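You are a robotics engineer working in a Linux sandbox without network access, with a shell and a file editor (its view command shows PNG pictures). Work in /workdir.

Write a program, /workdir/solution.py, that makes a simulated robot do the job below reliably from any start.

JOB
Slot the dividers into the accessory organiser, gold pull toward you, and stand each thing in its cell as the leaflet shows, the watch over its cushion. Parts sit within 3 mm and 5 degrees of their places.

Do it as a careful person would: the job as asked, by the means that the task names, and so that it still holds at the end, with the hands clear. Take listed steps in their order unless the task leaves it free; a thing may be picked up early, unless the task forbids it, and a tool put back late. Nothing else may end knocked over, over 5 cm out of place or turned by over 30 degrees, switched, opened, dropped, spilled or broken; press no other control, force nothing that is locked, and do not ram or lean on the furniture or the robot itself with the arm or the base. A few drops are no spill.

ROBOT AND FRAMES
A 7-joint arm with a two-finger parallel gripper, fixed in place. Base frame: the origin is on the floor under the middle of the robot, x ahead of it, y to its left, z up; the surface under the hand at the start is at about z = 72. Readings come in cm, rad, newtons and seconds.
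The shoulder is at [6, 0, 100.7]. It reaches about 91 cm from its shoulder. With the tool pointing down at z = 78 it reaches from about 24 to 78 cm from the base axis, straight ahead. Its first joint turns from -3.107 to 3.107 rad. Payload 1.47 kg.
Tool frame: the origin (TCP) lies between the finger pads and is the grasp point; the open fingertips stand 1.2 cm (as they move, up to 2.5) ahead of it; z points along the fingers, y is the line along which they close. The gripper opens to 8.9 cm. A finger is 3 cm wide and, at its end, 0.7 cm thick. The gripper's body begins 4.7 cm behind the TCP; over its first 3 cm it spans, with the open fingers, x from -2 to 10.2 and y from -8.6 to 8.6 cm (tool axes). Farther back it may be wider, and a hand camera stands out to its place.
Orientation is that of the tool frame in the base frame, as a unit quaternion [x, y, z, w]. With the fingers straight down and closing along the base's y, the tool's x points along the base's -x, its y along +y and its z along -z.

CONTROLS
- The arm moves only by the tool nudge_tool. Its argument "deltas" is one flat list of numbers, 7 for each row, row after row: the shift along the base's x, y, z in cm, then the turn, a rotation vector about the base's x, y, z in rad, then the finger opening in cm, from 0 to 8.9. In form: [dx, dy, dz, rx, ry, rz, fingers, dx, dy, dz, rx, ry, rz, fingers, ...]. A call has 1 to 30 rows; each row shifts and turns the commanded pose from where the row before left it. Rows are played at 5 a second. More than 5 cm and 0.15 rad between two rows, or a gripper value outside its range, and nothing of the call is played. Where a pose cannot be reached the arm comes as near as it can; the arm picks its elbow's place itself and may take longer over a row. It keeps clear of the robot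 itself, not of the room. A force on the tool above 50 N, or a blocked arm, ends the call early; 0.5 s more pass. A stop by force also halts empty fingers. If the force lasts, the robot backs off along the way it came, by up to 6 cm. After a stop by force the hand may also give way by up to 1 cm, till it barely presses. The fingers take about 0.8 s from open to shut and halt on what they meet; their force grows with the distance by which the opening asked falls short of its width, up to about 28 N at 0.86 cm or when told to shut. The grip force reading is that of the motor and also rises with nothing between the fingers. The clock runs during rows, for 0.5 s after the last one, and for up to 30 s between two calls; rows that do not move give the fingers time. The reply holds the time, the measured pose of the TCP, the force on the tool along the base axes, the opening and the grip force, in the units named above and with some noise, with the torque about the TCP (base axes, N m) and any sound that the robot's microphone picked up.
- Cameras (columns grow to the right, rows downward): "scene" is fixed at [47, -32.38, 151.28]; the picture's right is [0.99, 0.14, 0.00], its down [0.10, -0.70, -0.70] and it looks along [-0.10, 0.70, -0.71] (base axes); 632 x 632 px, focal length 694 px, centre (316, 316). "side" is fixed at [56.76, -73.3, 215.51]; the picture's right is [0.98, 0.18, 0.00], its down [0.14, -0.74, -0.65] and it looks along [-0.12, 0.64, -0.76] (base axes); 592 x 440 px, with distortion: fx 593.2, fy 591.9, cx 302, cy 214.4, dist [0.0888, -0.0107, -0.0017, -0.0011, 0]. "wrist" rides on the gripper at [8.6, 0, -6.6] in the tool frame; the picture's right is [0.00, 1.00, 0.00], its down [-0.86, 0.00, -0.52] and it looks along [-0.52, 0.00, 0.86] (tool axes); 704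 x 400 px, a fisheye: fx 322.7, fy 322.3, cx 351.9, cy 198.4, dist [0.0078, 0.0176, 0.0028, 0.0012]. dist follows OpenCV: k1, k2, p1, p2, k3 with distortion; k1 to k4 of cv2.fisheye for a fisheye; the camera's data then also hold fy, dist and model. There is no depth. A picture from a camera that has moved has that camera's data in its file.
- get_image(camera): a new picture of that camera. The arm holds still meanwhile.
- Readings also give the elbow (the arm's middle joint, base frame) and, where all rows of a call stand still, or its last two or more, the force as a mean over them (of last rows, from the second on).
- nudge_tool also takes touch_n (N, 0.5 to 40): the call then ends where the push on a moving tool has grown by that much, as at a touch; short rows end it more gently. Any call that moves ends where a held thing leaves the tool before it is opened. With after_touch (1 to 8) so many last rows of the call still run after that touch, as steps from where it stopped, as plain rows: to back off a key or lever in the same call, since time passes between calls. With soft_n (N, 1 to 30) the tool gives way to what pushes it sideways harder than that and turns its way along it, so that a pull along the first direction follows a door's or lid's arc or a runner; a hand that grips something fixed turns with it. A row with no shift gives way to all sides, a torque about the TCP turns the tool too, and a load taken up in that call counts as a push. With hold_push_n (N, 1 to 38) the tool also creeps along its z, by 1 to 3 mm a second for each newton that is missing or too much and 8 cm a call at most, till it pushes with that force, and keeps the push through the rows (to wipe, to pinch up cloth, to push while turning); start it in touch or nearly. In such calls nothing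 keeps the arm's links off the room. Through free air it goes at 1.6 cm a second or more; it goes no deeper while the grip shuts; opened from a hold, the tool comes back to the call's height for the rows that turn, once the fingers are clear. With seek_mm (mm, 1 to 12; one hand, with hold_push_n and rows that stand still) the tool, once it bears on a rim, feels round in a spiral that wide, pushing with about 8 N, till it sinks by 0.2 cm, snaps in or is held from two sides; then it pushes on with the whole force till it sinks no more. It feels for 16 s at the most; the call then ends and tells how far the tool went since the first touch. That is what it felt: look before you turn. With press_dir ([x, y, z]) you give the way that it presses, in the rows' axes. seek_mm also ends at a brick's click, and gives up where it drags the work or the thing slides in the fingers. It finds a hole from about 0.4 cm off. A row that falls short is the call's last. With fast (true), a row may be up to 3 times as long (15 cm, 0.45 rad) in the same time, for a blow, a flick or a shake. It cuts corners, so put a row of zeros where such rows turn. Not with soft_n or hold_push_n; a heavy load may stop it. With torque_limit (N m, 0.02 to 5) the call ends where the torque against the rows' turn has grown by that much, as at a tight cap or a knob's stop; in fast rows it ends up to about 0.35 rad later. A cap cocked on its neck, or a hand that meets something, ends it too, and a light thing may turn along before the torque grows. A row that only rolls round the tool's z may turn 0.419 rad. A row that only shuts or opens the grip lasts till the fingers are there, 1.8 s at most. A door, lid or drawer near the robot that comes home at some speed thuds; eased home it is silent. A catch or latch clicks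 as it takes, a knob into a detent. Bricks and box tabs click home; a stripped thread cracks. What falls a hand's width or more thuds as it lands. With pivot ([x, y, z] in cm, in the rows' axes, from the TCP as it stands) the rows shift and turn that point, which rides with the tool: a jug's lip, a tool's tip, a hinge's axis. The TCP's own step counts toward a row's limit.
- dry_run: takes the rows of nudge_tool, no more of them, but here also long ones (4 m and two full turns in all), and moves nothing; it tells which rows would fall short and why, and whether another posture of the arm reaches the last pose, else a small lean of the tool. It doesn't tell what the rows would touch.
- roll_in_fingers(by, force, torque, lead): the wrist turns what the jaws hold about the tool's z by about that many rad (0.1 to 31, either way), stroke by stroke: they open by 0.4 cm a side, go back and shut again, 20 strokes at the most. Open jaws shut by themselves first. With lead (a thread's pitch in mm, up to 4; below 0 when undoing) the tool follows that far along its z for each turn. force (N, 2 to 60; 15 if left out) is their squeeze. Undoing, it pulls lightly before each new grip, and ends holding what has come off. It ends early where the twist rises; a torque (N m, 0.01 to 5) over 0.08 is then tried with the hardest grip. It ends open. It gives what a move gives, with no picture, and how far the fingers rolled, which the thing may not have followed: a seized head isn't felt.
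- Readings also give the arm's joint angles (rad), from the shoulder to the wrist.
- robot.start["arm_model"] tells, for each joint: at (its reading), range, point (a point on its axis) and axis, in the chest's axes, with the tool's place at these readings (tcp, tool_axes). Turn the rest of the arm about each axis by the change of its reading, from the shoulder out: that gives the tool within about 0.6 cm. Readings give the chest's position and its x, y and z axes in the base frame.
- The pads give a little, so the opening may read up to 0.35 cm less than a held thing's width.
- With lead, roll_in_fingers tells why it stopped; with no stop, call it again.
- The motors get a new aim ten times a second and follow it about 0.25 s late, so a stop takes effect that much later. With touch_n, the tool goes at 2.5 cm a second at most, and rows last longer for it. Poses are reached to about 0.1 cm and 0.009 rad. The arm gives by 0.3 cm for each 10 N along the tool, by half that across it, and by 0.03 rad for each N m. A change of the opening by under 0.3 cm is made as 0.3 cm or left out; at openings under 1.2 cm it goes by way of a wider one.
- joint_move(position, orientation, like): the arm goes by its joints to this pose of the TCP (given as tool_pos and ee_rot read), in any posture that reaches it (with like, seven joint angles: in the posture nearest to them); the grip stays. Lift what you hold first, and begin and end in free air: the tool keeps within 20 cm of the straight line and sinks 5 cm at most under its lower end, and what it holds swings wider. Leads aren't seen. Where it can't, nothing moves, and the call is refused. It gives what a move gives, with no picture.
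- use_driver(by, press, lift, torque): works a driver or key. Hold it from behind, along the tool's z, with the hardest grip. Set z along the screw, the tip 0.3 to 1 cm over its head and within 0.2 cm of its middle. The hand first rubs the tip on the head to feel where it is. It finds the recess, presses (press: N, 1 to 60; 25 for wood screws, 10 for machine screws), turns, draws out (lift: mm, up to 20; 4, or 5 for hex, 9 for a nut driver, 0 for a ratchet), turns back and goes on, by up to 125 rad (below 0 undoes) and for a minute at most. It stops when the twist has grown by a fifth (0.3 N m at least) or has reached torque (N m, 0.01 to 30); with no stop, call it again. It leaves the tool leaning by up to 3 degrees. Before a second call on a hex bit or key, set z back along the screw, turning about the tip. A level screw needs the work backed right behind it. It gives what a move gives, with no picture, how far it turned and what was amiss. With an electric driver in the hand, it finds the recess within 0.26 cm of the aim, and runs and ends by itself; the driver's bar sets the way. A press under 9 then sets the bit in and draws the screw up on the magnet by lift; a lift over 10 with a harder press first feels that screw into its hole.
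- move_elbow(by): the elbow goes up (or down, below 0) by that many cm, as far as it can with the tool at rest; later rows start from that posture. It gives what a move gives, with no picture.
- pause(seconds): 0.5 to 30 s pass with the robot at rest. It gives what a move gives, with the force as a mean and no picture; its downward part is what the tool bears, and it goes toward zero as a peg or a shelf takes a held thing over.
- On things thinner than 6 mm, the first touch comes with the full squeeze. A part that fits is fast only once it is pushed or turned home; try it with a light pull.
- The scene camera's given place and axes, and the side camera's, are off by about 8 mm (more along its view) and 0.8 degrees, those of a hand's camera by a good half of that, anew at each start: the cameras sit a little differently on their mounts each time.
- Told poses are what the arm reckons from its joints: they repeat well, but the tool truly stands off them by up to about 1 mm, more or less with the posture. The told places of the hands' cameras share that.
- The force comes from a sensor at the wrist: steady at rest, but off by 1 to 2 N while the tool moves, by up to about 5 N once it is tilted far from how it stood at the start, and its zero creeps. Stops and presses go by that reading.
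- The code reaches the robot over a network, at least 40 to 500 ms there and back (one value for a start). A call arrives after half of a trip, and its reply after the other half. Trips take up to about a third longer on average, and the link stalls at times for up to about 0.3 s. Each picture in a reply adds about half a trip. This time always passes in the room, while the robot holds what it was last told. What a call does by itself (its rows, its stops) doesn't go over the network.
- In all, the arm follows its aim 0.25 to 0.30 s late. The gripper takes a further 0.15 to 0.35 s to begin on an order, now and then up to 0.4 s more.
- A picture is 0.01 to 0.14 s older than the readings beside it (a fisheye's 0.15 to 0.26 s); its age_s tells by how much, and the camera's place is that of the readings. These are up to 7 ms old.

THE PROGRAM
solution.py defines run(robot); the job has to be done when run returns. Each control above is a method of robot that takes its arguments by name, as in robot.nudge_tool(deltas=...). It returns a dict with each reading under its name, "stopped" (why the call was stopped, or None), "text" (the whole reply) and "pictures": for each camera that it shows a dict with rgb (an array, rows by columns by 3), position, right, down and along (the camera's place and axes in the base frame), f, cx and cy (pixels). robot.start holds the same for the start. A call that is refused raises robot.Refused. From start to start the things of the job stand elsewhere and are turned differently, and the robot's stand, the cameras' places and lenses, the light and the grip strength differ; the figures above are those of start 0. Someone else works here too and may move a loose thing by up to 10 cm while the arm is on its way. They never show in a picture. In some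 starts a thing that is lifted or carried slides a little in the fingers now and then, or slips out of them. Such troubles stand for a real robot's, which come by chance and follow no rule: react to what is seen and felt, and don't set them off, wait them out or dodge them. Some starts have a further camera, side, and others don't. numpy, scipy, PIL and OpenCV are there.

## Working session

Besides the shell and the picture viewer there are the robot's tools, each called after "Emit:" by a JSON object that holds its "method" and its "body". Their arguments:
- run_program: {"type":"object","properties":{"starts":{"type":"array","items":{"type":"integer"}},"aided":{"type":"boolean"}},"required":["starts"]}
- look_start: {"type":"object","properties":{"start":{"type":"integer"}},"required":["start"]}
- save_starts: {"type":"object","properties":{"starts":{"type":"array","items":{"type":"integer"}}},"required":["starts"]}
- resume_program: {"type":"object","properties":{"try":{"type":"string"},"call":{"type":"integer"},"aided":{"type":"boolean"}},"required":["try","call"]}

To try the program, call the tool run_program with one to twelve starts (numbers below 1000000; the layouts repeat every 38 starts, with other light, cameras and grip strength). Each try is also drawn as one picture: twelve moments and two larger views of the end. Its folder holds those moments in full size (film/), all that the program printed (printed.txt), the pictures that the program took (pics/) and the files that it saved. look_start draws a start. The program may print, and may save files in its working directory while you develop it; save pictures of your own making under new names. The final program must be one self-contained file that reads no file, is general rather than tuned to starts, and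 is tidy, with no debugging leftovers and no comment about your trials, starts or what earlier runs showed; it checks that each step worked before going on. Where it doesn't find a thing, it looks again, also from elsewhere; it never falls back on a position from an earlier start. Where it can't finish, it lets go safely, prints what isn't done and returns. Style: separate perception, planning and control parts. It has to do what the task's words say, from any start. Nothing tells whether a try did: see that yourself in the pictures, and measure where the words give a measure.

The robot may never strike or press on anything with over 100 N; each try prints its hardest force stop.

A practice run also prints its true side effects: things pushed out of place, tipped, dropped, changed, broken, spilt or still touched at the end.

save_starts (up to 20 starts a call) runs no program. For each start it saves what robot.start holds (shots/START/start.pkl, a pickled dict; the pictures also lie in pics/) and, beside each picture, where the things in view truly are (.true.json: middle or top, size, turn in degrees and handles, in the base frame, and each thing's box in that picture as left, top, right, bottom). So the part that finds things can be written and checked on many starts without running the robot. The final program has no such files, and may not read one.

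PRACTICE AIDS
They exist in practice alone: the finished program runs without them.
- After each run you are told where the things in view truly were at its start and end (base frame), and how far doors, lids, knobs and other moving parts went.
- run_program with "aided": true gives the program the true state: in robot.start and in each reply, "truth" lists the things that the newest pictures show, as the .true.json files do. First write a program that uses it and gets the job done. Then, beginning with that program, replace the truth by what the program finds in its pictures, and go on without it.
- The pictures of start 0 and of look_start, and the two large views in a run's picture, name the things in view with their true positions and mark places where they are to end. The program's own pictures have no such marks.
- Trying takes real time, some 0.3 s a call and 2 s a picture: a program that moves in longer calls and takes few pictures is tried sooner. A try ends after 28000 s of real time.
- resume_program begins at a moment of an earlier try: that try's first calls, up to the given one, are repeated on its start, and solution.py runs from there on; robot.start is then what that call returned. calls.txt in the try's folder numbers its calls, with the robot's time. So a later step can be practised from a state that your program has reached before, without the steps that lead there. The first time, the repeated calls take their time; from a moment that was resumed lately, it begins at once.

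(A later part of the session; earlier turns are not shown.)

View /workdir/tmp/a.png

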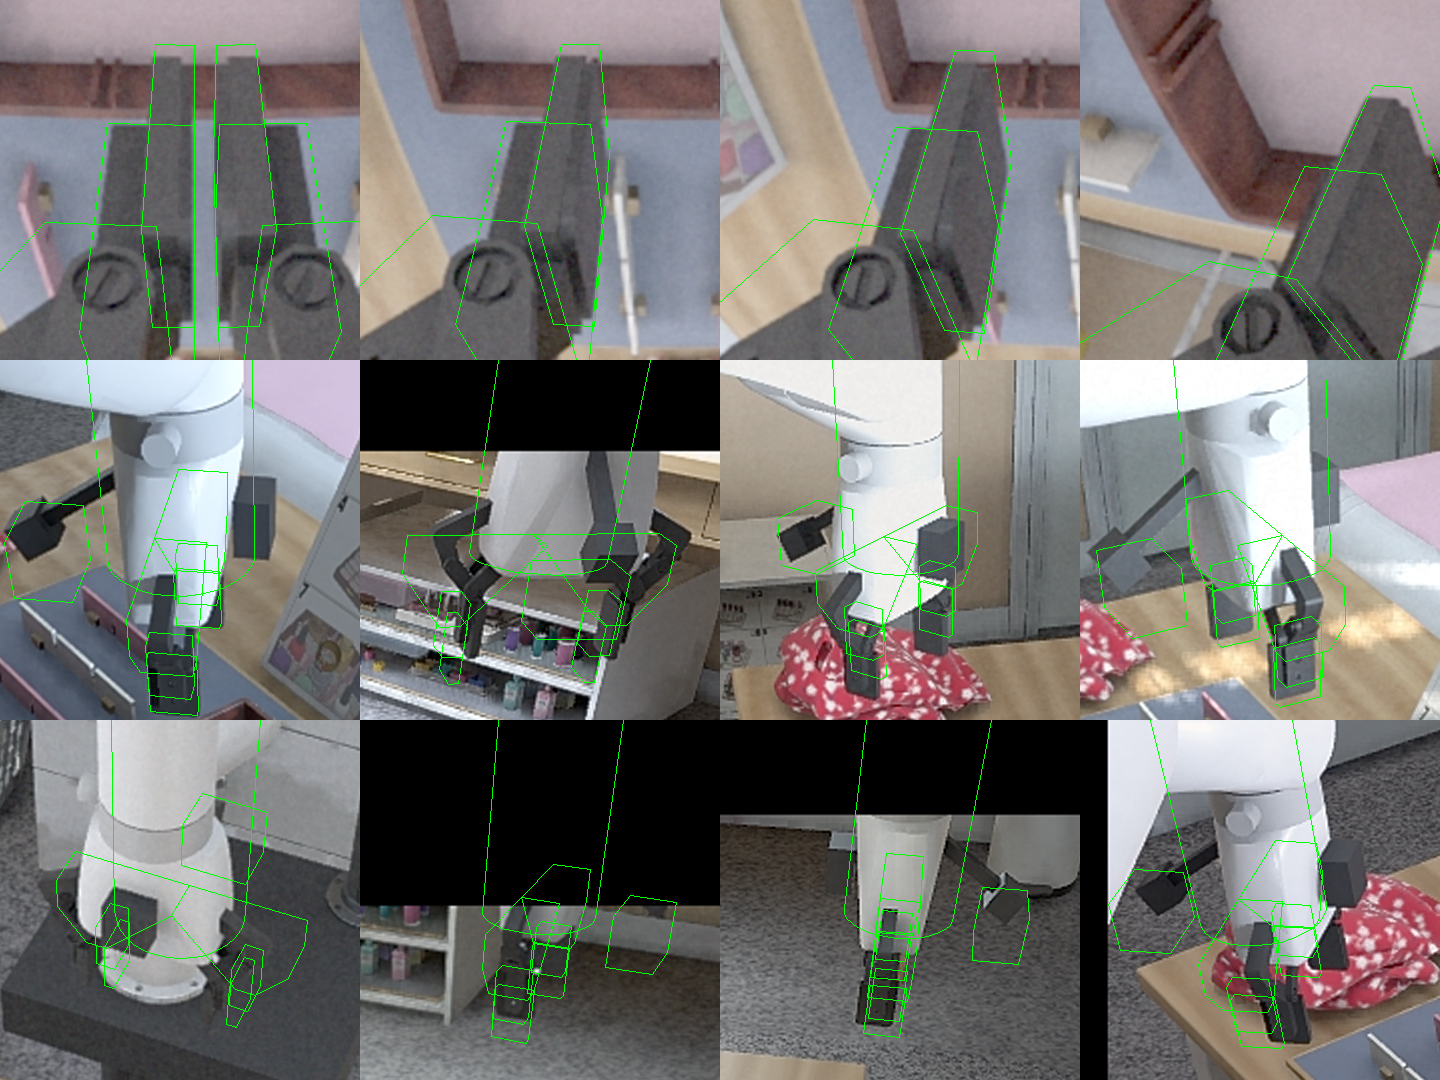

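```bash
cd /workdir; ls; cat build.py dev.py tr.py geo.py; cat src/a_geometry.py
```

```text
build.py
cal.py
dev.py
geo.py
mont.py
pics
runs
sheet.py
shots
solution.py
src
start0
t1.py
t2.py
t3.py
tmp
tr.py
x1.py
x2.py
x3.py
xlib.py
import glob,sys
def text(extra=(),skip=()):
    s=''.join(open(f).read() for f in sorted(glob.glob('/workdir/src/*.py')) if not any(k in f for k in skip))
    return s+''.join('\n\n'+open(f).read() for f in extra)
if __name__=='__main__':
    open('/workdir/solution.py','w').write(text(sys.argv[1:]))
import build,pickle,sys,time,types
open('/workdir/tmp/sol.py','w').write(build.text());sys.path.insert(0,'/workdir/tmp')
import sol
from sol import *
from sheet import sheet
np.set_printoptions(precision=2,suppress=True,linewidth=200)
NAMES={'coiled tan belt':0,'amber scent bottle':1,'coiled navy belt':2,'red nail varnish':3,'watch cushion':4,'white nail varnish':5,'purple ring case':6,'green balm pot':7,'teal ring case':8,'gold bangle watch':9}
def kind_of(t):
    n=t['name']
    return THINGS[NAMES[n]] if n in NAMES else {'accessory organiser':TRAY,'long divider':LONG_DIVIDER,'short divider':SHORT_DIVIDER}.get(n)
def true_body(t,kind=None):
    k=kind or kind_of(t);R=turn(t['yaw']*DEG*Z)
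    off={'organiser':-0.65,'watch':-0.25}.get(k.name,0)
    return Body(k,Pose(R,np.array(t['centre'])-R@(k.middle+off*Y)))
def overlay(view,bodies,r=None,size=310,at=None,gamma=0.7):
    im=(255*(view.rgb[:,:,::-1]/255.)**gamma).astype('u1')
    if r:
        c=view.project(bodies[0].middle if at is None else at);s=size/(2*r);o=c-r
        im=cv2.warpAffine(im,np.array([[s,0,-o[0]*s],[0,s,-o[1]*s]]),(size,size),flags=cv2.INTER_CUBIC)
    else:
        s=size;o=np.zeros(2);im=cv2.warpAffine(im,np.array([[s,0,0],[0,s,0.]]),(int(im.shape[1]*s),int(im.shape[0]*s)),flags=cv2.INTER_CUBIC)
    for b in bodies:
        p,_,so,_,_=outline(b.kind,b.pose.local(view.eye),4/322)
        uv=view.project(b.pose.apply(p))
        for q,k,ok in zip(uv,so,view.sees(uv)):
            if ok: cv2.circle(im,((q-o)*s*16).astype(int),14,(0,255,0) if k>=0 else (255,255,0),-1,cv2.LINE_AA,4)
    return im
import json,glob,numpy as np,os
def truth(i):
    out={}
    for c in ('scene','side','wrist'):
        f=f'shots/{i}/pics/000_{c}.true.json'
        if not os.path.exists(f): continue
        for t in json.load(open(f))['things']:
            out[(t['name'],tuple(t['centre']))]=t
    return list(out.values())
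if __name__=='__main__':
  for i in range(40):
    T=truth(i)
    if not T: continue
    D=[t for t in T if 'divider' in t['name']]
    o=[t for t in T if t['name']=='accessory organiser'][0]
    B=[t for t in T if t['name']=='blue felt board']
    yaw=D[0]['yaw']
    a=np.radians(yaw); R=np.array([[np.cos(a),np.sin(a)],[-np.sin(a),np.cos(a)]])
    dm=np.mean([d['centre'][:2] for d in D],0)
    c=dm+R.T@np.array([28,-0.0])
    rel=lambda t:np.round(R@(np.array(t['centre'][:2])-c),1)
    print(i,len(T),'yaw',[d['yaw'] for d in D],rel(B[0]) if B else None,'robot',np.round(R@-c,1),'tray',rel(o),o['centre'][2],(o['yaw']-yaw+180)%360-180,o['tilt'],[(t['name'].split()[0],t['tilt']) for t in T if t['tilt']>2], set(t['name'] for t in T)-set(t['name'] for t in truth(0)))
import numpy as np,cv2,pickle
def load(i): return pickle.load(open(f'shots/{i}/start.pkl','rb'))
def ray(p,uv):
    K=np.array([[p['f'],0,p['cx']],[0,p.get('fy',p['f']),p['cy']],[0,0,1]])
    uv=np.array(uv,float).reshape(-1,1,2)
    if p.get('model')=='fisheye': n=cv2.fisheye.undistortPoints(uv,K,np.array(p['dist']))
    else: n=cv2.undistortPoints(uv,K,np.array(p.get('dist',[0,0,0,0,0]),float))
    n=n.reshape(-1,2)
    d=n[:,:1]*p['right']+n[:,1:]*p['down']+p['along']
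    return d/np.linalg.norm(d,axis=1,keepdims=True)
def hit(p,uv,z):
    d=ray(p,uv); return p['position']+d*((z-p['position'][2])/d[:,2:])
def tri(obs):
    A=np.zeros((3,3));b=np.zeros(3)
    for p,uv in obs:
        d=ray(p,uv)[0];M=np.eye(3)-np.outer(d,d);A+=M;b+=M@p['position']
    return np.linalg.solve(A,b)
"""Assemble the accessory organiser as its leaflet shows.

The file has five parts: geometry, the kit's catalogue, perception, planning and control.
Lengths are in cm and angles in rad. A thing's own frame has its origin in the middle of its
foot and its z axis upright; the organiser's gold pull lies on its own -y side.
"""
import itertools
from dataclasses import dataclass, field

import cv2
import numpy as np
from scipy import ndimage
from scipy.optimize import least_squares
from scipy.spatial import ConvexHull
from scipy.spatial.transform import Rotation

# ======================================================================================
# Geometry
# ======================================================================================

X, Y, Z = np.eye(3)
DEG = np.pi / 180


def unit(v):
    return v / (np.linalg.norm(v, axis=-1, keepdims=True) + 1e-12)


def wrap(angle, period=2 * np.pi):
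    return (angle + period / 2) % period - period / 2


def turn(vector):
    """Rotation matrix of a rotation vector."""
    return cv2.Rodrigues(np.asarray(vector, float))[0]


def turn_vector(matrix):
    return Rotation.from_matrix(matrix).as_rotvec()


def swing(a, b):
    """Shortest rotation vector that takes direction a to direction b."""
    axis = np.cross(a, b)
    sine = np.linalg.norm(axis)
    return axis / (sine + 1e-12) * np.arctan2(sine, np.dot(a, b))


class Pose:
    """A rigid placement: rotation R and position p."""

    def __init__(self, R=None, p=(0, 0, 0)):
        self.R = np.eye(3) if R is None else np.asarray(R, float)
        self.p = np.array(p, float)

    @staticmethod
    def flat(x, y, z=0.0, yaw=0.0):
        return Pose(turn(yaw * Z), (x, y, z))

    def __matmul__(self, other):
        return Pose(self.R @ other.R, self.R @ other.p + self.p)

    def inv(self):
        return Pose(self.R.T, -self.R.T @ self.p)

    def apply(self, points):
        return np.asarray(points, float) @ self.R.T + self.p

    def local(self, points):
        return (np.asarray(points, float) - self.p) @ self.R

    def shifted(self, offset):
        return Pose(self.R, self.p + offset)

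    def turned(self, vector, about=None):
        """This pose rotated about a point, by default its own origin."""
        about = self.p if about is None else about
        rotation = turn(vector)
        return Pose(rotation @ self.R, about + rotation @ (self.p - about))

    def levelled(self, about=None):
        return self.turned(swing(self.R[:, 2], Z), about)

    @property
    def yaw(self):
        upright = turn(swing(self.R[:, 2], Z)) @ self.R
        return np.arctan2(upright[1, 0], upright[0, 0])

    @property
    def tilt(self):
        return np.arccos(np.clip(self.R[2, 2], -1, 1))

    def gap_to(self, other):
        """Distance and angle to another pose."""
        return np.linalg.norm(other.p - self.p), np.linalg.norm(turn_vector(other.R @ self.R.T))


class Solid:
    """A convex body, given by its corner points."""

    def __init__(self, points, material=None):
        hull = ConvexHull(points)
        self.points = np.asarray(points, float)[hull.vertices]
        self.planes = np.unique(hull.equations.round(4), axis=0).astype(np.float32)
        self.material = material
        self.centre = (self.points.min(0) + self.points.max(0)) / 2
        self.radius = np.linalg.norm(self.points - self.centre, axis=1).max()

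    def distance(self, points):
        """Signed distance to the nearest face plane: negative inside, never too large outside."""
        return (points @ self.planes[:, :3].T + self.planes[:, 3]).max(-1)

    def crossed(self, eye, points, grow=0.0):
        """Which of the segments from the eye to the points pass through the body."""
        normals = self.planes[:, :3]
        start = normals @ eye.astype(np.float32) + self.planes[:, 3] - np.float32(grow)
        rate = (points - eye).astype(np.float32) @ normals.T
        rate[np.abs(rate) < 1e-6] = 1e-6
        t = -start / rate
        enter = np.where(rate < 0, t, 0).max(1)
        leave = np.where(rate > 0, t, 1).min(1)
        return enter < np.minimum(leave, 1)


def box(xs, ys, zs, material=None):
    return Solid(np.array(list(itertools.product(xs, ys, zs)), float), material)


def circle(radius, z, count=32):
    a = np.arange(count) * 2 * np.pi / count
    return np.stack([radius * np.cos(a), radius * np.sin(a), np.full(count, float(z))], 1)


def rounded_square(half, corner, z, count=5):
    quarter = np.linspace(0, np.pi / 2, count)
    arc = np.stack([half - corner + corner * np.cos(quarter), half - corner + corner * np.sin(quarter),
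                    np.full(count, float(z))], 1)
    return np.vstack([arc @ turn(k * np.pi / 2 * Z).T for k in range(4)])


def lathe(profile, material=None):
    """A round body from (radius, height) pairs."""
    return Solid(np.vstack([circle(r, z) for r, z in profile]), material)


def square_column(profile, material=None):
    """A body with rounded upright edges from (half width, corner radius, height) triples."""
    return Solid(np.vstack([rounded_square(*row) for row in profile]), material)


def resample(path, count, lengths=None):
    """Evenly spaced points on a closed polygon, with their tangents."""
    step = np.roll(path, -1, 0) - path
    lengths = np.linalg.norm(step, axis=1) if lengths is None else lengths
    ends = np.cumsum(lengths)
    at = (np.arange(count) + 0.5) * ends[-1] / count
    k = np.searchsorted(ends, at)
    part = 1 - (ends[k] - at) / lengths[k]
    return path[k] + step[k] * part[:, None], unit(step[k])
```

```bash
cd /workdir; cat src/b_kit.py src/c_view.py
```

```text
# ======================================================================================
# Catalogue: the kit's parts and where the leaflet puts them
# ======================================================================================

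BOARD_HALF = np.array([44.0, 16.5])
BOARD_THICKNESS = 0.9
TRAY_HALF = np.array([10.9, 9.7])
TRAY_WALL, TRAY_HEIGHT, TRAY_FLOOR = 0.6, 4.3, 0.4
CELL = np.array([7.0, 6.2])
DIVIDER_HEIGHT, DIVIDER_THICKNESS = 3.0, 0.4
LEAFLET_HALF_WIDTH, LEAFLET_LENGTH, LEAFLET_LEAN = 20.75, 30.7, 30 * DEG


@dataclass
class Mark:
    """A closed curve on a surface: a step in shade, or a thin line (ridge)."""
    path: np.ndarray
    ridge: bool = False
    weight: float = 1.0


@dataclass
class Hold:
    """A way to grip: the stretch of the axis that the pads may bear on, and its width."""
    low: float
    high: float
    width: float
    sides: int = 0  # closing directions in a full turn; 0 for a round part


@dataclass
class Kind:
    name: str
    solids: list
    marks: list = field(default_factory=list)
    symmetry: int = 1  # turns about its axis that look alike; 0 for a round thing
    holds: list = field(default_factory=list)
    place: tuple = (0, 0, 0)  # in the organiser's frame

    def __post_init__(self):
        self.points = np.vstack([s.points for s in self.solids])
        self.height = self.points[:, 2].max()
        self.middle = np.array([0, 0, self.height / 2])
        self.reach = np.linalg.norm(self.points - self.middle, axis=1).max()


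def cell(column, row, z=0.0):
    return column * CELL[0], row * CELL[1], TRAY_FLOOR + z


def spiral(first, last, z):
    """One turn about the axis, from the +x side round to it, with a changing radius."""
    ring = circle(1, z, 48)
    ring[:, :2] *= np.linspace(first, last, len(ring))[:, None]
    return ring


def belt(name, material, place):
    buckle = np.array([(2.27, y, z) for y, z in ((-1.1, 0.3), (1.1, 0.3), (1.1, 3.6), (-1.1, 3.6))])
    return Kind(name, [Solid(np.vstack([spiral(2.11, 2.39, z) for z in (0, 4)]), material)],
                [Mark(spiral(2.11, 2.39, 4)), Mark(spiral(0.61, 0.89, 4)), Mark(buckle, ridge=True)],
                1, [Hold(0.5, 4.0, 4.8)], place)


def varnish(name, material, place):
    return Kind(name, [lathe([(1.4, 0), (1.72, 0.24), (1.72, 2.85), (1.32, 3.4), (0.77, 3.82)], material),
                       lathe([(0.77, 3.82), (0.66, 7.2)], 'black')],
                [], 0, [Hold(4.0, 7.2, 1.5), Hold(0.3, 2.9, 3.45)], place)


def scent_bottle(name, place):
    return Kind(name, [square_column([(1.9, 0.47, 0), (1.9, 0.47, 4.5), (1.14, 0.47, 5.3)], 'amber'),
                       lathe([(1.07, 5.3), (1.07, 7.2)], 'gold')],
                [Mark(circle(1.07, 7.2))], 4, [Hold(0.3, 4.5, 3.8, 4)], place)


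def cushion(name, place):
    return Kind(name, [lathe([(2.53, 0), (2.53, 3.2)], 'grey'), lathe([(1.9, 3.2), (1.9, 5.35), (1.5, 6)], 'grey')],
                [Mark(circle(2.53, 3.2)), Mark(circle(1.5, 6))], 0,
                [Hold(3.3, 5.35, 3.8), Hold(0.3, 3.2, 5.05)], place)


def ring_case(name, material, place):
    shell = square_column([(1.8, 0.72, 0), (2, 0.72, 0.3), (2, 0.72, 3.8), (1.65, 0.72, 4.6)], material)
    return Kind(name, [shell], [Mark(rounded_square(2.02, 0.72, 2.48), ridge=True)], 4, [Hold(0.3, 4.1, 4.0, 4)], place)


def balm_pot(name, place):
    return Kind(name, [lathe([(2.15, 0), (2.35, 3.35), (2.35, 4.6)], 'green')],
                [Mark(circle(2.36, 3.35), ridge=True)], 0, [Hold(0.3, 4.6, 4.7)], place)


def watch(name, place):
    return Kind(name, [lathe([(2.42, 0), (2.42, 1.8)], 'gold'), box((-0.95, 0.95), (-2.88, -2.3), (0, 1.8), 'gold')],
                [Mark(circle(2.27, 1.8), ridge=True)], 1, [Hold(0.2, 1.8, 4.85)], place)


def divider(name, material, half, notch_at, notches_up):
    y = (-DIVIDER_THICKNESS / 2, DIVIDER_THICKNESS / 2)
    low, high = (0, DIVIDER_HEIGHT / 2), (DIVIDER_HEIGHT / 2, DIVIDER_HEIGHT)
    whole, cut = (low, high) if notches_up else (high, low)
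    near, far = notch_at - 0.27, notch_at + 0.27
    return Kind(name, [box((-half, half), y, whole, material)]
                + [box(x, y, cut, material) for x in ((-half, -far), (-near, near), (far, half))],
                [], 2, [Hold(0.3, DIVIDER_HEIGHT, DIVIDER_THICKNESS, 2)])


def organiser(d=(10.9, 9.69, 10.33, 9.11, TRAY_HEIGHT - 0.05, TRAY_FLOOR + 0.08)):
    corners = np.array([(-1, -1), (1, -1), (1, 1), (-1, 1), (-1, -1)])
    walls = [Solid([(*(c * half), z) for c in corners[k:k + 2]
                    for half, z in ((d[0:2], 0), (d[0:2], d[4]), (d[2:4], d[5]), (d[2:4], d[4]))], 'mahogany')
             for k in range(4)]
    return Kind('organiser', walls)


TRAY = organiser()
LONG_DIVIDER = divider('long divider', 'ivory', 10.2, CELL[0] / 2, True)
SHORT_DIVIDER = divider('short divider', 'rose', 9.0, CELL[1] / 2, False)
THINGS = [belt('tan belt', 'tan', cell(-1, 1)), scent_bottle('scent bottle', cell(0, 1)),
          belt('navy belt', 'navy', cell(1, 1)),
          varnish('red varnish', 'red', cell(-1, 0)), cushion('watch cushion', cell(0, 0)),
          varnish('white varnish', 'white', cell(1, 0)),
          ring_case('purple ring case', 'purple', cell(-1, -1)), balm_pot('balm pot', cell(0, -1)),
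          ring_case('teal ring case', 'teal', cell(1, -1)), watch('watch', cell(0, 0, 3.2))]


# ======================================================================================
# Perception
# ======================================================================================

# The hand camera's nominal place in the tool frame (columns: right, down, along).
CAMERA_MOUNT = Pose(turn(-0.5435 * Y) @ np.stack([Y, -X, Z], 1), (8.64, -0.03, -6.65))


def fingertip_lead(opening):
    """How far the fingertips stand ahead of the TCP; the fingers swing on links."""
    return 1.2 + np.sqrt(5.5 ** 2 - (opening / 2 - 0.85) ** 2) - np.sqrt(5.5 ** 2 - 3.6 ** 2)


def finger_solids(opening):
    """The pads, fingers and links of the hand, in the tool frame."""
    tip, solids = fingertip_lead(opening), []
    for side in (-1, 1):
        def y(offset):
            return side * (opening / 2 + offset)
        solids += [box((-1.5, 1.5), (y(0), y(0.7)), (tip - 4, tip)),
                   box((-1.3, 1.3), (y(0), y(1.4)), (tip - 5.5, tip - 1.8)),
                   Solid([(x, *yz) for x in (-1.6, 1.6) for yz in
                          ((y(0.5), tip - 4.0), (y(2.0), tip - 4.0), (y(4.2), -5.5), (y(4.2), -8), (0, -8))])]
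    return solids


class View:
    """One picture with its camera."""

    def __init__(self, picture, opening=None, mount_error=np.zeros(6)):
        self.rgb = picture['rgb']
        self.focal = np.array([picture['f'], picture.get('fy', picture['f'])])
        self.centre = np.array([picture['cx'], picture['cy']])
        self.fisheye = picture.get('model') == 'fisheye'
        self.dist = np.array(picture.get('dist', np.zeros(5)), float)
        axes = np.stack([picture['right'], picture['down'], picture['along']], 1)
        self.told = Pose(Rotation.from_matrix(axes).as_matrix(), picture['position'])
        self.tool = self.told @ CAMERA_MOUNT.inv()
        self.opening = opening
        self.balance = np.zeros(3, np.float32)
        self.remount(mount_error)

    def remount(self, error):
        self.camera = self.told @ Pose(turn(error[3:]), error[:3])
        self.eye = self.camera.p
        self._valid = None
        self._cache = {}

    def project(self, points):
        q = self.camera.local(points)
        r = np.hypot(q[..., 0], q[..., 1]) + 1e-9
        k = self.dist
        if self.fisheye:
            t = np.arctan2(r, q[..., 2])
            s = t * t
            scale = t * (1 + s * (k[0] + s * (k[1] + s * (k[2] + s * k[3])))) / r
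        else:
            depth = np.maximum(q[..., 2], 1e-3)
            s = np.minimum((r / depth) ** 2, 1.0)
            scale = (1 + s * (k[0] + s * k[1])) / depth
        return q[..., :2] * scale[..., None] * self.focal + self.centre

    def directions(self, pixels):
        """Unit rays of a fisheye's pixels, in the camera's frame."""
        xy = (pixels - self.centre) / self.focal
        r = np.linalg.norm(xy, axis=1) + 1e-9
        t, k = r.copy(), self.dist
        for _ in range(12):
            s = t * t
            t = r / (1 + s * (k[0] + s * (k[1] + s * (k[2] + s * k[3]))))
        return np.column_stack([xy * (np.sin(t) / r)[:, None], np.cos(t)])

    @property
    def valid(self):
        """Mask of the pixels that show the room rather than the hand or the lens's rim."""
        if self._valid is None:
            mask = np.zeros(self.rgb.shape[:2], np.uint8)
            mask[2:-2, 2:-2] = 1
            if self.fisheye:
                mask &= cv2.circle(np.zeros_like(mask), self.centre.astype(int), 340, 1, -1)
            if self.opening is not None:
                for solid in finger_solids(self.opening):
                    pixels = self.project(self.tool.apply(solid.points))
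                    outline = cv2.convexHull(pixels.round().astype(np.int32))
                    cv2.fillConvexPoly(mask, outline, 0)
                    cv2.polylines(mask, [outline], True, 0, 9)
            self._valid = mask
        return self._valid

    @staticmethod
    def sample(image, pixels, border=cv2.BORDER_REPLICATE):
        grid = pixels.astype(np.float32).reshape(-1, pixels.shape[-2] if pixels.ndim > 2 else 1, 2)
        values = cv2.remap(image, grid, None, cv2.INTER_LINEAR, borderMode=border)
        return values.reshape(pixels.shape[:-1] + image.shape[2:])

    def sees(self, pixels):
        return self.sample(self.valid, pixels, cv2.BORDER_CONSTANT) > 0

    def colours(self, blur=0.7):
        """Brightness and two colour ratios on a log scale, so that shade shifts only the first."""
        if blur not in self._cache:
            log = np.log(cv2.GaussianBlur(self.rgb.astype(np.float32), (0, 0), blur) + 12)
            self._cache[blur] = log @ np.array([[1 / 3, 1, 0], [1 / 3, -1, -1], [1 / 3, 0, 1]], np.float32)
        return self._cache[blur]


def match_features(views):
    """Ray pairs of the same spots in different hand pictures: (view i, view j, ray i, ray j)."""
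    sift = cv2.SIFT_create(2000, contrastThreshold=0.012, enable_precise_upscale=True)
    features = []
    for view in views:
        grey = np.sqrt(cv2.cvtColor(view.rgb, cv2.COLOR_RGB2GRAY) * 255.0).astype(np.uint8)
        keys, text = sift.detectAndCompute(grey, cv2.erode(view.valid, np.ones((15, 15), np.uint8)))
        features.append((view.directions(np.array([k.pt for k in keys])), unit(np.sqrt(text))))
    pairs = []
    for i, j in itertools.combinations(range(len(views)), 2):
        if np.linalg.norm(views[i].eye - views[j].eye) < 3:
            continue
        likeness = features[i][1] @ features[j][1].T
        best = likeness.argmax(1)
        second, first = np.partition(likeness, -2, axis=1)[:, -2:].T
        good = (likeness.argmax(0)[best] == np.arange(len(best))) & (1 - first < 0.64 * (1 - second))
        pairs.append(np.column_stack([np.tile([i, j], (good.sum(), 1)), features[i][0][good], features[j][0][best[good]]]))
    return np.vstack(pairs)


def intersect_rays(views, pairs, error):
    """For each ray pair under a mount error: its miss in pixels, its crossing and the lesser range."""
    cameras = [v.told @ Pose(turn(error[3:]), error[:3]) for v in views]
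    R, p = np.array([c.R for c in cameras]), np.array([c.p for c in cameras])
    i, j = pairs[:, 0].astype(int), pairs[:, 1].astype(int)
    a, b = np.einsum('nij,nj->ni', R[i], pairs[:, 2:5]), np.einsum('nij,nj->ni', R[j], pairs[:, 5:8])
    base = p[j] - p[i]
    lever = np.sqrt((np.cross(base, a) ** 2).sum(1) + (np.cross(base, b) ** 2).sum(1))
    miss = (np.cross(a, b) * base).sum(1) / lever * views[0].focal[0]
    cosine, along_a, along_b = (a * b).sum(1), (a * base).sum(1), (b * base).sum(1)
    range_a = (along_a - cosine * along_b) / (1 - cosine ** 2 + 1e-9)
    range_b = (cosine * along_a - along_b) / (1 - cosine ** 2 + 1e-9)
    return miss, p[i] + a * range_a[:, None], np.minimum(range_a, range_b)


def calibrate_mount(views):
    """How the hand camera sits on its mount, and the cloud of spots that this was found from."""
    pairs, error = match_features(views), np.zeros(6)
    spread = np.array([0.5, 0.5, 0.6, 0.01, 0.01, 0.01])
    miss, _, distance = intersect_rays(views, pairs, error)
    pairs = pairs[(np.abs(miss) < 15) & (distance > 8)]
    for scale in (3.0, 1.0, 0.4):
        error = least_squares(lambda e: np.r_[intersect_rays(views, pairs, e)[0], 0.2 * e / spread], error,
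                              loss='cauchy', f_scale=scale, x_scale=spread).x
    miss, cloud, _ = intersect_rays(views, pairs, error)
    return error, cloud[np.abs(miss) < 0.7]
```

```bash
cd /workdir; cat src/d_fit.py xlib.py x3.py; ls runs
```

```text
@dataclass
class Body:
    """A kind of part at a pose."""
    kind: Kind
    pose: Pose
    score: float = 0.0

    @property
    def middle(self):
        return self.pose.apply(self.kind.middle)

    def hides(self, eye, points, grow=0.1):
        hidden = np.zeros(len(points), bool)
        sight = unit(points - eye)
        offset = self.middle - eye
        near = np.linalg.norm(np.cross(sight, offset), axis=1) < self.kind.reach + grow
        if near.any():
            local_eye, local = self.pose.local(eye), self.pose.local(points[near])
            hidden[near] = np.any([s.crossed(local_eye, local, grow) for s in self.kind.solids], 0)
        return hidden


def outline(kind, eye, spacing):
    """The visible edges of a kind from an eye in its own frame.

    Gives points, tangents, each point's solid (-1 on a mark), whether it is a ridge, and a weight.
    The tangents of a solid's edge run so that tangent x line of sight points out of it.
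    """
    rows = []
    for index, solid in enumerate(kind.solids):
        sight = unit(solid.points - eye)
        ahead = unit(unit(sight).mean(0))
        right = unit(np.cross(X if abs(ahead[0]) < 0.7 else Y, ahead))
        flat = sight @ np.stack([right, np.cross(ahead, right)], 1) / np.maximum(sight @ ahead, 0.05)[:, None]
        ring = cv2.convexHull(flat.astype(np.float32), returnPoints=False).ravel()
        lengths = np.linalg.norm(np.roll(sight[ring], -1, 0) - sight[ring], axis=1) + 1e-9
        points, tangents = resample(solid.points[ring], int(np.clip(lengths.sum() / spacing, 12, 160)), lengths)
        keep = np.ones(len(points), bool)
        beside = points + 0.06 * unit(np.cross(tangents, points - eye))
        beyond = eye + 3 * (beside - eye)
        for other in kind.solids:
            if other is not solid:
                keep &= ~(other.crossed(eye, beyond) if other.material == solid.material
                          else other.crossed(eye, beside))
        rows.append(np.column_stack([points, tangents, np.tile([index, 0, 1], (len(points), 1))])[keep])
    for mark in kind.marks:
        length = np.linalg.norm(np.roll(mark.path, -1, 0) - mark.path, axis=1).sum()
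        count = int(np.clip(length / np.linalg.norm(mark.path[0] - eye) / spacing, 8, 120))
        points, tangents = resample(mark.path, count)
        front = points + 0.3 * unit(eye - points)
        keep = ~np.any([s.crossed(eye, front, -0.02) for s in kind.solids], 0)
        if not mark.ridge:
            across = 0.12 * unit(np.cross(tangents, points - eye))
            for side in (-1, 1):
                keep &= np.any([s.crossed(eye, eye + 3 * (points + side * across - eye)) for s in kind.solids], 0)
        rows.append(np.column_stack([points, tangents, np.tile([-1, mark.ridge, mark.weight], (count, 1))])[keep])
    table = np.vstack(rows)
    return table[:, :3], table[:, 3:6], table[:, 6].astype(int), table[:, 7] > 0, table[:, 8]


class EdgeScan:
    """How well the pictures support each edge point of a body, at a row of sideways offsets."""

    CONTRAST = np.array([1.0, 1.6, 1.6], np.float32)

    def __init__(self, body, views, blockers, step, span, spacing):
        self.step, self.span = step, span
        scans = [s for s in (self._scan(body, v, blockers, spacing) for v in views) if s is not None]
        self.count = sum(len(s[0]) for s in scans)
        if scans:
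            self.support, self.sharp, self.motion, self.weight = (np.concatenate(c) for c in zip(*scans))

    def _scan(self, body, view, blockers, spacing):
        pose, kind = body.pose, body.kind
        points, tangents, solid, ridge, weight = outline(kind, pose.local(view.eye), spacing / view.focal[0])
        points, tangents = pose.apply(points), tangents @ pose.R.T
        pixels = view.project(points)
        keep = view.sees(pixels)
        for blocker in blockers:
            if keep.any():
                keep[keep] = ~blocker.hides(view.eye, points[keep] + 0.35 * unit(view.eye - points[keep]))
        if keep.sum() < 3:
            return None
        points, tangents, solid, ridge, weight, pixels = (a[keep] for a in (points, tangents, solid, ridge, weight, pixels))
        slope = (view.project(points[:, None] + 0.01 * np.eye(3)) - pixels[:, None]) / 0.01
        along = unit(np.einsum('ni,nij->nj', tangents, slope))
        normal = np.stack([along[:, 1], -along[:, 0]], 1)
        push = np.einsum('nij,nj->ni', slope, normal)
        motion = np.hstack([push, np.cross(points - body.middle, push)]) / self.step

        offsets = np.arange(-self.span - 3, self.span + 4) * self.step
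        line = pixels[:, None] + offsets[:, None] * normal[:, None]
        image = view.colours(max(0.7, 0.5 * self.step))
        colour = sum(view.sample(image, line + k * along[:, None]) for k in (-1.3, 0, 1.3)) / 3

        def at(values, shift):
            return values[:, 3 + shift:values.shape[1] - 3 + shift]
        shade = colour * self.CONTRAST
        jump = np.linalg.norm(at(shade, 1) - at(shade, -1), axis=2)
        inner, outer = at(shade, 0) - at(shade, -2), at(shade, 0) - at(shade, 2)
        streak = np.sqrt(np.maximum((inner * outer).sum(2), 0))
        sharp = np.where(ridge[:, None], streak, jump)
        around = ndimage.uniform_filter1d(sharp, 7, axis=1)
        support = np.clip(sharp - 0.5 * around, 0, None)
        support = support / (support + 0.06)
        for index in np.unique(solid[solid >= 0]):
            rows = solid == index
            like = material_share(kind.solids[index].material, colour[rows] - view.balance)
            if like is not None:
                inside, outside = (at(like, -2) + at(like, -3)) / 2, (at(like, 2) + at(like, 3)) / 2
                support[rows] = support[rows] * (0.25 + 0.75 * inside) * (1 - 0.4 * outside) + 0.35 * (inside - outside)
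        return support, sharp, motion, weight

    def score(self, moves):
        """Mean support after each of several small moves (shift, turn about the middle)."""
        index = np.clip(np.rint(moves @ self.motion.T).astype(int) + self.span, 0, 2 * self.span)
        return self.support[np.arange(self.count), index] @ self.weight / self.weight.sum()

    def search(self, freedom, random):
        """The best supported move, by narrowing random search. Columns of freedom are its spreads."""
        mean, spread = np.zeros(freedom.shape[1]), np.eye(freedom.shape[1])
        for count in (700, 300, 200, 150):
            tries = mean + random.standard_normal((count, len(mean))) @ spread
            tries[0] = mean
            elite = tries[np.argsort(0.004 * (tries ** 2).sum(1) - self.score(tries @ freedom.T))[:count // 25 + 2]]
            mean = (elite.mean(0) + elite[0]) / 2
            spread = np.linalg.cholesky(np.cov(elite.T) + 0.03 * spread.T @ spread).T
        return freedom @ elite[0]

    def polish(self, freedom):
        """The move that puts the edge points on the nearest crests, by robust least squares."""
        rows, motion = np.arange(self.count), self.motion @ freedom
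        crest = (self.sharp >= np.roll(self.sharp, 1, 1)) & (self.sharp >= np.roll(self.sharp, -1, 1))
        crest[:, [0, -1]] = False
        nearness = np.exp(-0.5 * (np.arange(-self.span, self.span + 1) / 2.0) ** 2)
        merit = np.maximum(self.support, 0) * crest * nearness
        k = np.clip(merit.argmax(1), 1, 2 * self.span - 1)
        before, peak, after = (self.sharp[rows, k + d] for d in (-1, 0, 1))
        offset = k - self.span + np.clip(0.5 * (after - before) / (2 * peak - before - after + 1e-6), -0.5, 0.5)
        trust = self.weight * np.maximum(self.support[rows, k], 0) ** 2 * crest[rows, k]
        move = np.zeros(freedom.shape[1])
        for scale in (1.5, 1.0, 0.7, 0.6):
            w = trust / (1 + ((offset - motion @ move) / scale) ** 2)
            move = np.linalg.solve(motion.T @ (motion * w[:, None]) + np.eye(len(move)), motion.T @ (w * offset))
        return freedom @ move


def freedom_of(body, shift, lift, tilt, spin):
    """Spreads of a body's pose: level shift, height, tilt and turn about its own axis."""
    R = body.pose.R
    spin = spin if body.kind.symmetry else 0
    columns = [np.r_[s * a, 0, 0, 0] for s, a in ((shift, X), (shift, Y), (lift, Z)) if s]
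    columns += [np.r_[0, 0, 0, s * a] for s, a in zip((tilt, tilt, spin), R.T) if s]
    return np.stack(columns, 1)


def fit_body(body, views, freedom, blockers=(), searches=(2.0, 1.0), polishes=3, spacing=5.0):
    """Move a body till its edges lie on those in the pictures; its score tells how well they do."""
    random = np.random.default_rng(0)
    body = Body(body.kind, body.pose)

    def moved(move):
        return Body(body.kind, body.pose.turned(move[3:], body.middle).shifted(move[:3]))
    for k, step in enumerate(searches):
        scan = EdgeScan(body, views, blockers, step, 14, 1.5 * spacing)
        if scan.count < 12:
            return body
        body = moved(scan.search(freedom * 0.5 ** k, random))
    for k in range(polishes + 1):
        scan = EdgeScan(body, views, blockers, 1.0, 4, spacing)
        if scan.count < 12:
            return body
        if k < polishes:
            body = moved(scan.polish(freedom))
    body.score = float(scan.score(np.zeros((1, 6)))[0])
    return body


def material_share(material, colours):
    return None
import numpy as np, pickle, cv2
from scipy.spatial.transform import Rotation as Rot
def rot(v): return Rot.from_rotvec(v).as_matrix()
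def rz(a): return rot([0,0,a])
def down(psi): return rz(psi)@np.diag([1.,-1,-1])
def wrap(a): return (a+np.pi)%(2*np.pi)-np.pi
def split(R):
    z=R[:,2];ax=np.cross([0,0,-1],z);s=np.linalg.norm(ax);t=ax/(s+1e-12)*np.arctan2(s,-z[2])
    U=rot(-t)@R
    return t,np.arctan2(U[1,0],U[0,0])
CAM=np.array([8.6,0,-6.6])
class Arm:
    def __init__(s,robot):
        s.r=robot; s.last=robot.start; s.grip=8.9; s.sync(); s.shots=[]
    def meas(s): return np.array(s.last['tool_pos']),Rot.from_quat(s.last['ee_rot']).as_matrix()
    def sync(s): s.p,s.R=s.meas()
    def go(s,p,R=None,grip=None,step=4.0,hold=0,**kw):
        R=s.R if R is None else R
        if grip is not None: s.grip=grip
        p=np.array(p,float)
        t0,y0=split(s.R);t1,y1=split(R)
        b=lambda q:np.arctan2(q[1],q[0]-6)
        dy=(b(p)-wrap(b(p)-y1))-(b(s.p)-wrap(b(s.p)-y0))
        n=int(max(1,np.ceil(np.linalg.norm(p-s.p)/step),np.ceil((abs(dy)+np.linalg.norm(t1-t0))/0.14)))
        rows=[];Rp=s.R
        for k in range(1,n+1):
            Rk=rot(t0+(t1-t0)*k/n)@down(y0+dy*k/n)
            rows.append(list((p-s.p)/n)+list(Rot.from_matrix(Rk@Rp.T).as_rotvec())+[s.grip]);Rp=Rk
        rows+=[[0]*6+[s.grip]]*hold
        for k in range(0,len(rows),30):
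            s.last=s.r.nudge_tool(deltas=[float(x) for r in rows[k:k+30] for x in r],**kw)
            if s.last['stopped']:
                print('STOP',s.last['stopped']); s.sync(); return s.last
        s.p=p;s.R=R
        e=s.err()
        if np.linalg.norm(e[0])>0.7 or np.linalg.norm(e[1])>0.04: print('SHORT',e,s.last['text']); s.sync()
        return s.last
    def err(s):
        p,R=s.meas()
        return np.round(p-s.p,2),np.round(Rot.from_matrix(R@s.R.T).as_rotvec(),3)
    def shot(s,tag,cam='wrist'):
        s.last=s.r.pause(seconds=0.5)
        g=s.r.get_image(camera=cam)
        r=dict(s.last); r['pictures']=g['pictures']; r['truth']=g.get('truth'); s.shots.append((tag,r))
        print(len(s.shots)-1,tag,r['time'],*s.err(),r['joint angles'],r['contact_force'])
        return r
    def look(s,X,psi,dist,tilt=0.0,off=0.3):
        "camera sees X 'off' rad from the tool axis; tilt>0 lifts the camera side"
        R=down(psi)@rot([0,tilt,0])
        p=np.array(X)-R@(CAM+dist*np.array([-np.sin(off),0,np.cos(off)]))
        return p,R
    def save(s,name='shots.pkl'): pickle.dump(s.shots,open(name,'wb'))
def run(robot):
    A=Arm(robot)
    T=robot.start['truth']
    b=[t for t in T if t['name']=='blue felt board'][0]
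    a=np.radians(b['yaw']); B=rz(a); c=np.array(b['centre'][:2]+[0])
    W=lambda x,y,z:c+B@np.array([x,y,z]); D=np.radians
    A.go(W(12,0,98),down(a),grip=0.5)
    A.go(W(12,3,95),down(a-D(60)))
    R=rot(B@[D(35),0,0])@down(a-D(60))
    A.go(W(12,5,94),R)
    def at(x,z,gap): return W(x,18.13+0.5767*(z-72)-gap/0.866,z)
    for tag,x,z in [('above',12,85),('above',12,83.5),('above',10.3,83.7),('full',-1,83.5),('full',-2.7,83.8),('4',-14,89),('4',-15.2,87.5),('7',-14,83.5),('7',-15.7,83.8),('1',-14,95),('6',12,89),('5',-1,89)]:
        r=A.go(at(x,z,4.3),R,step=2,touch_n=6)
        A.shot(tag)
    A.go(W(12,3,95),R)
    A.save()
002_start1
005_start2
006_start2
007_start14
008_start2
```

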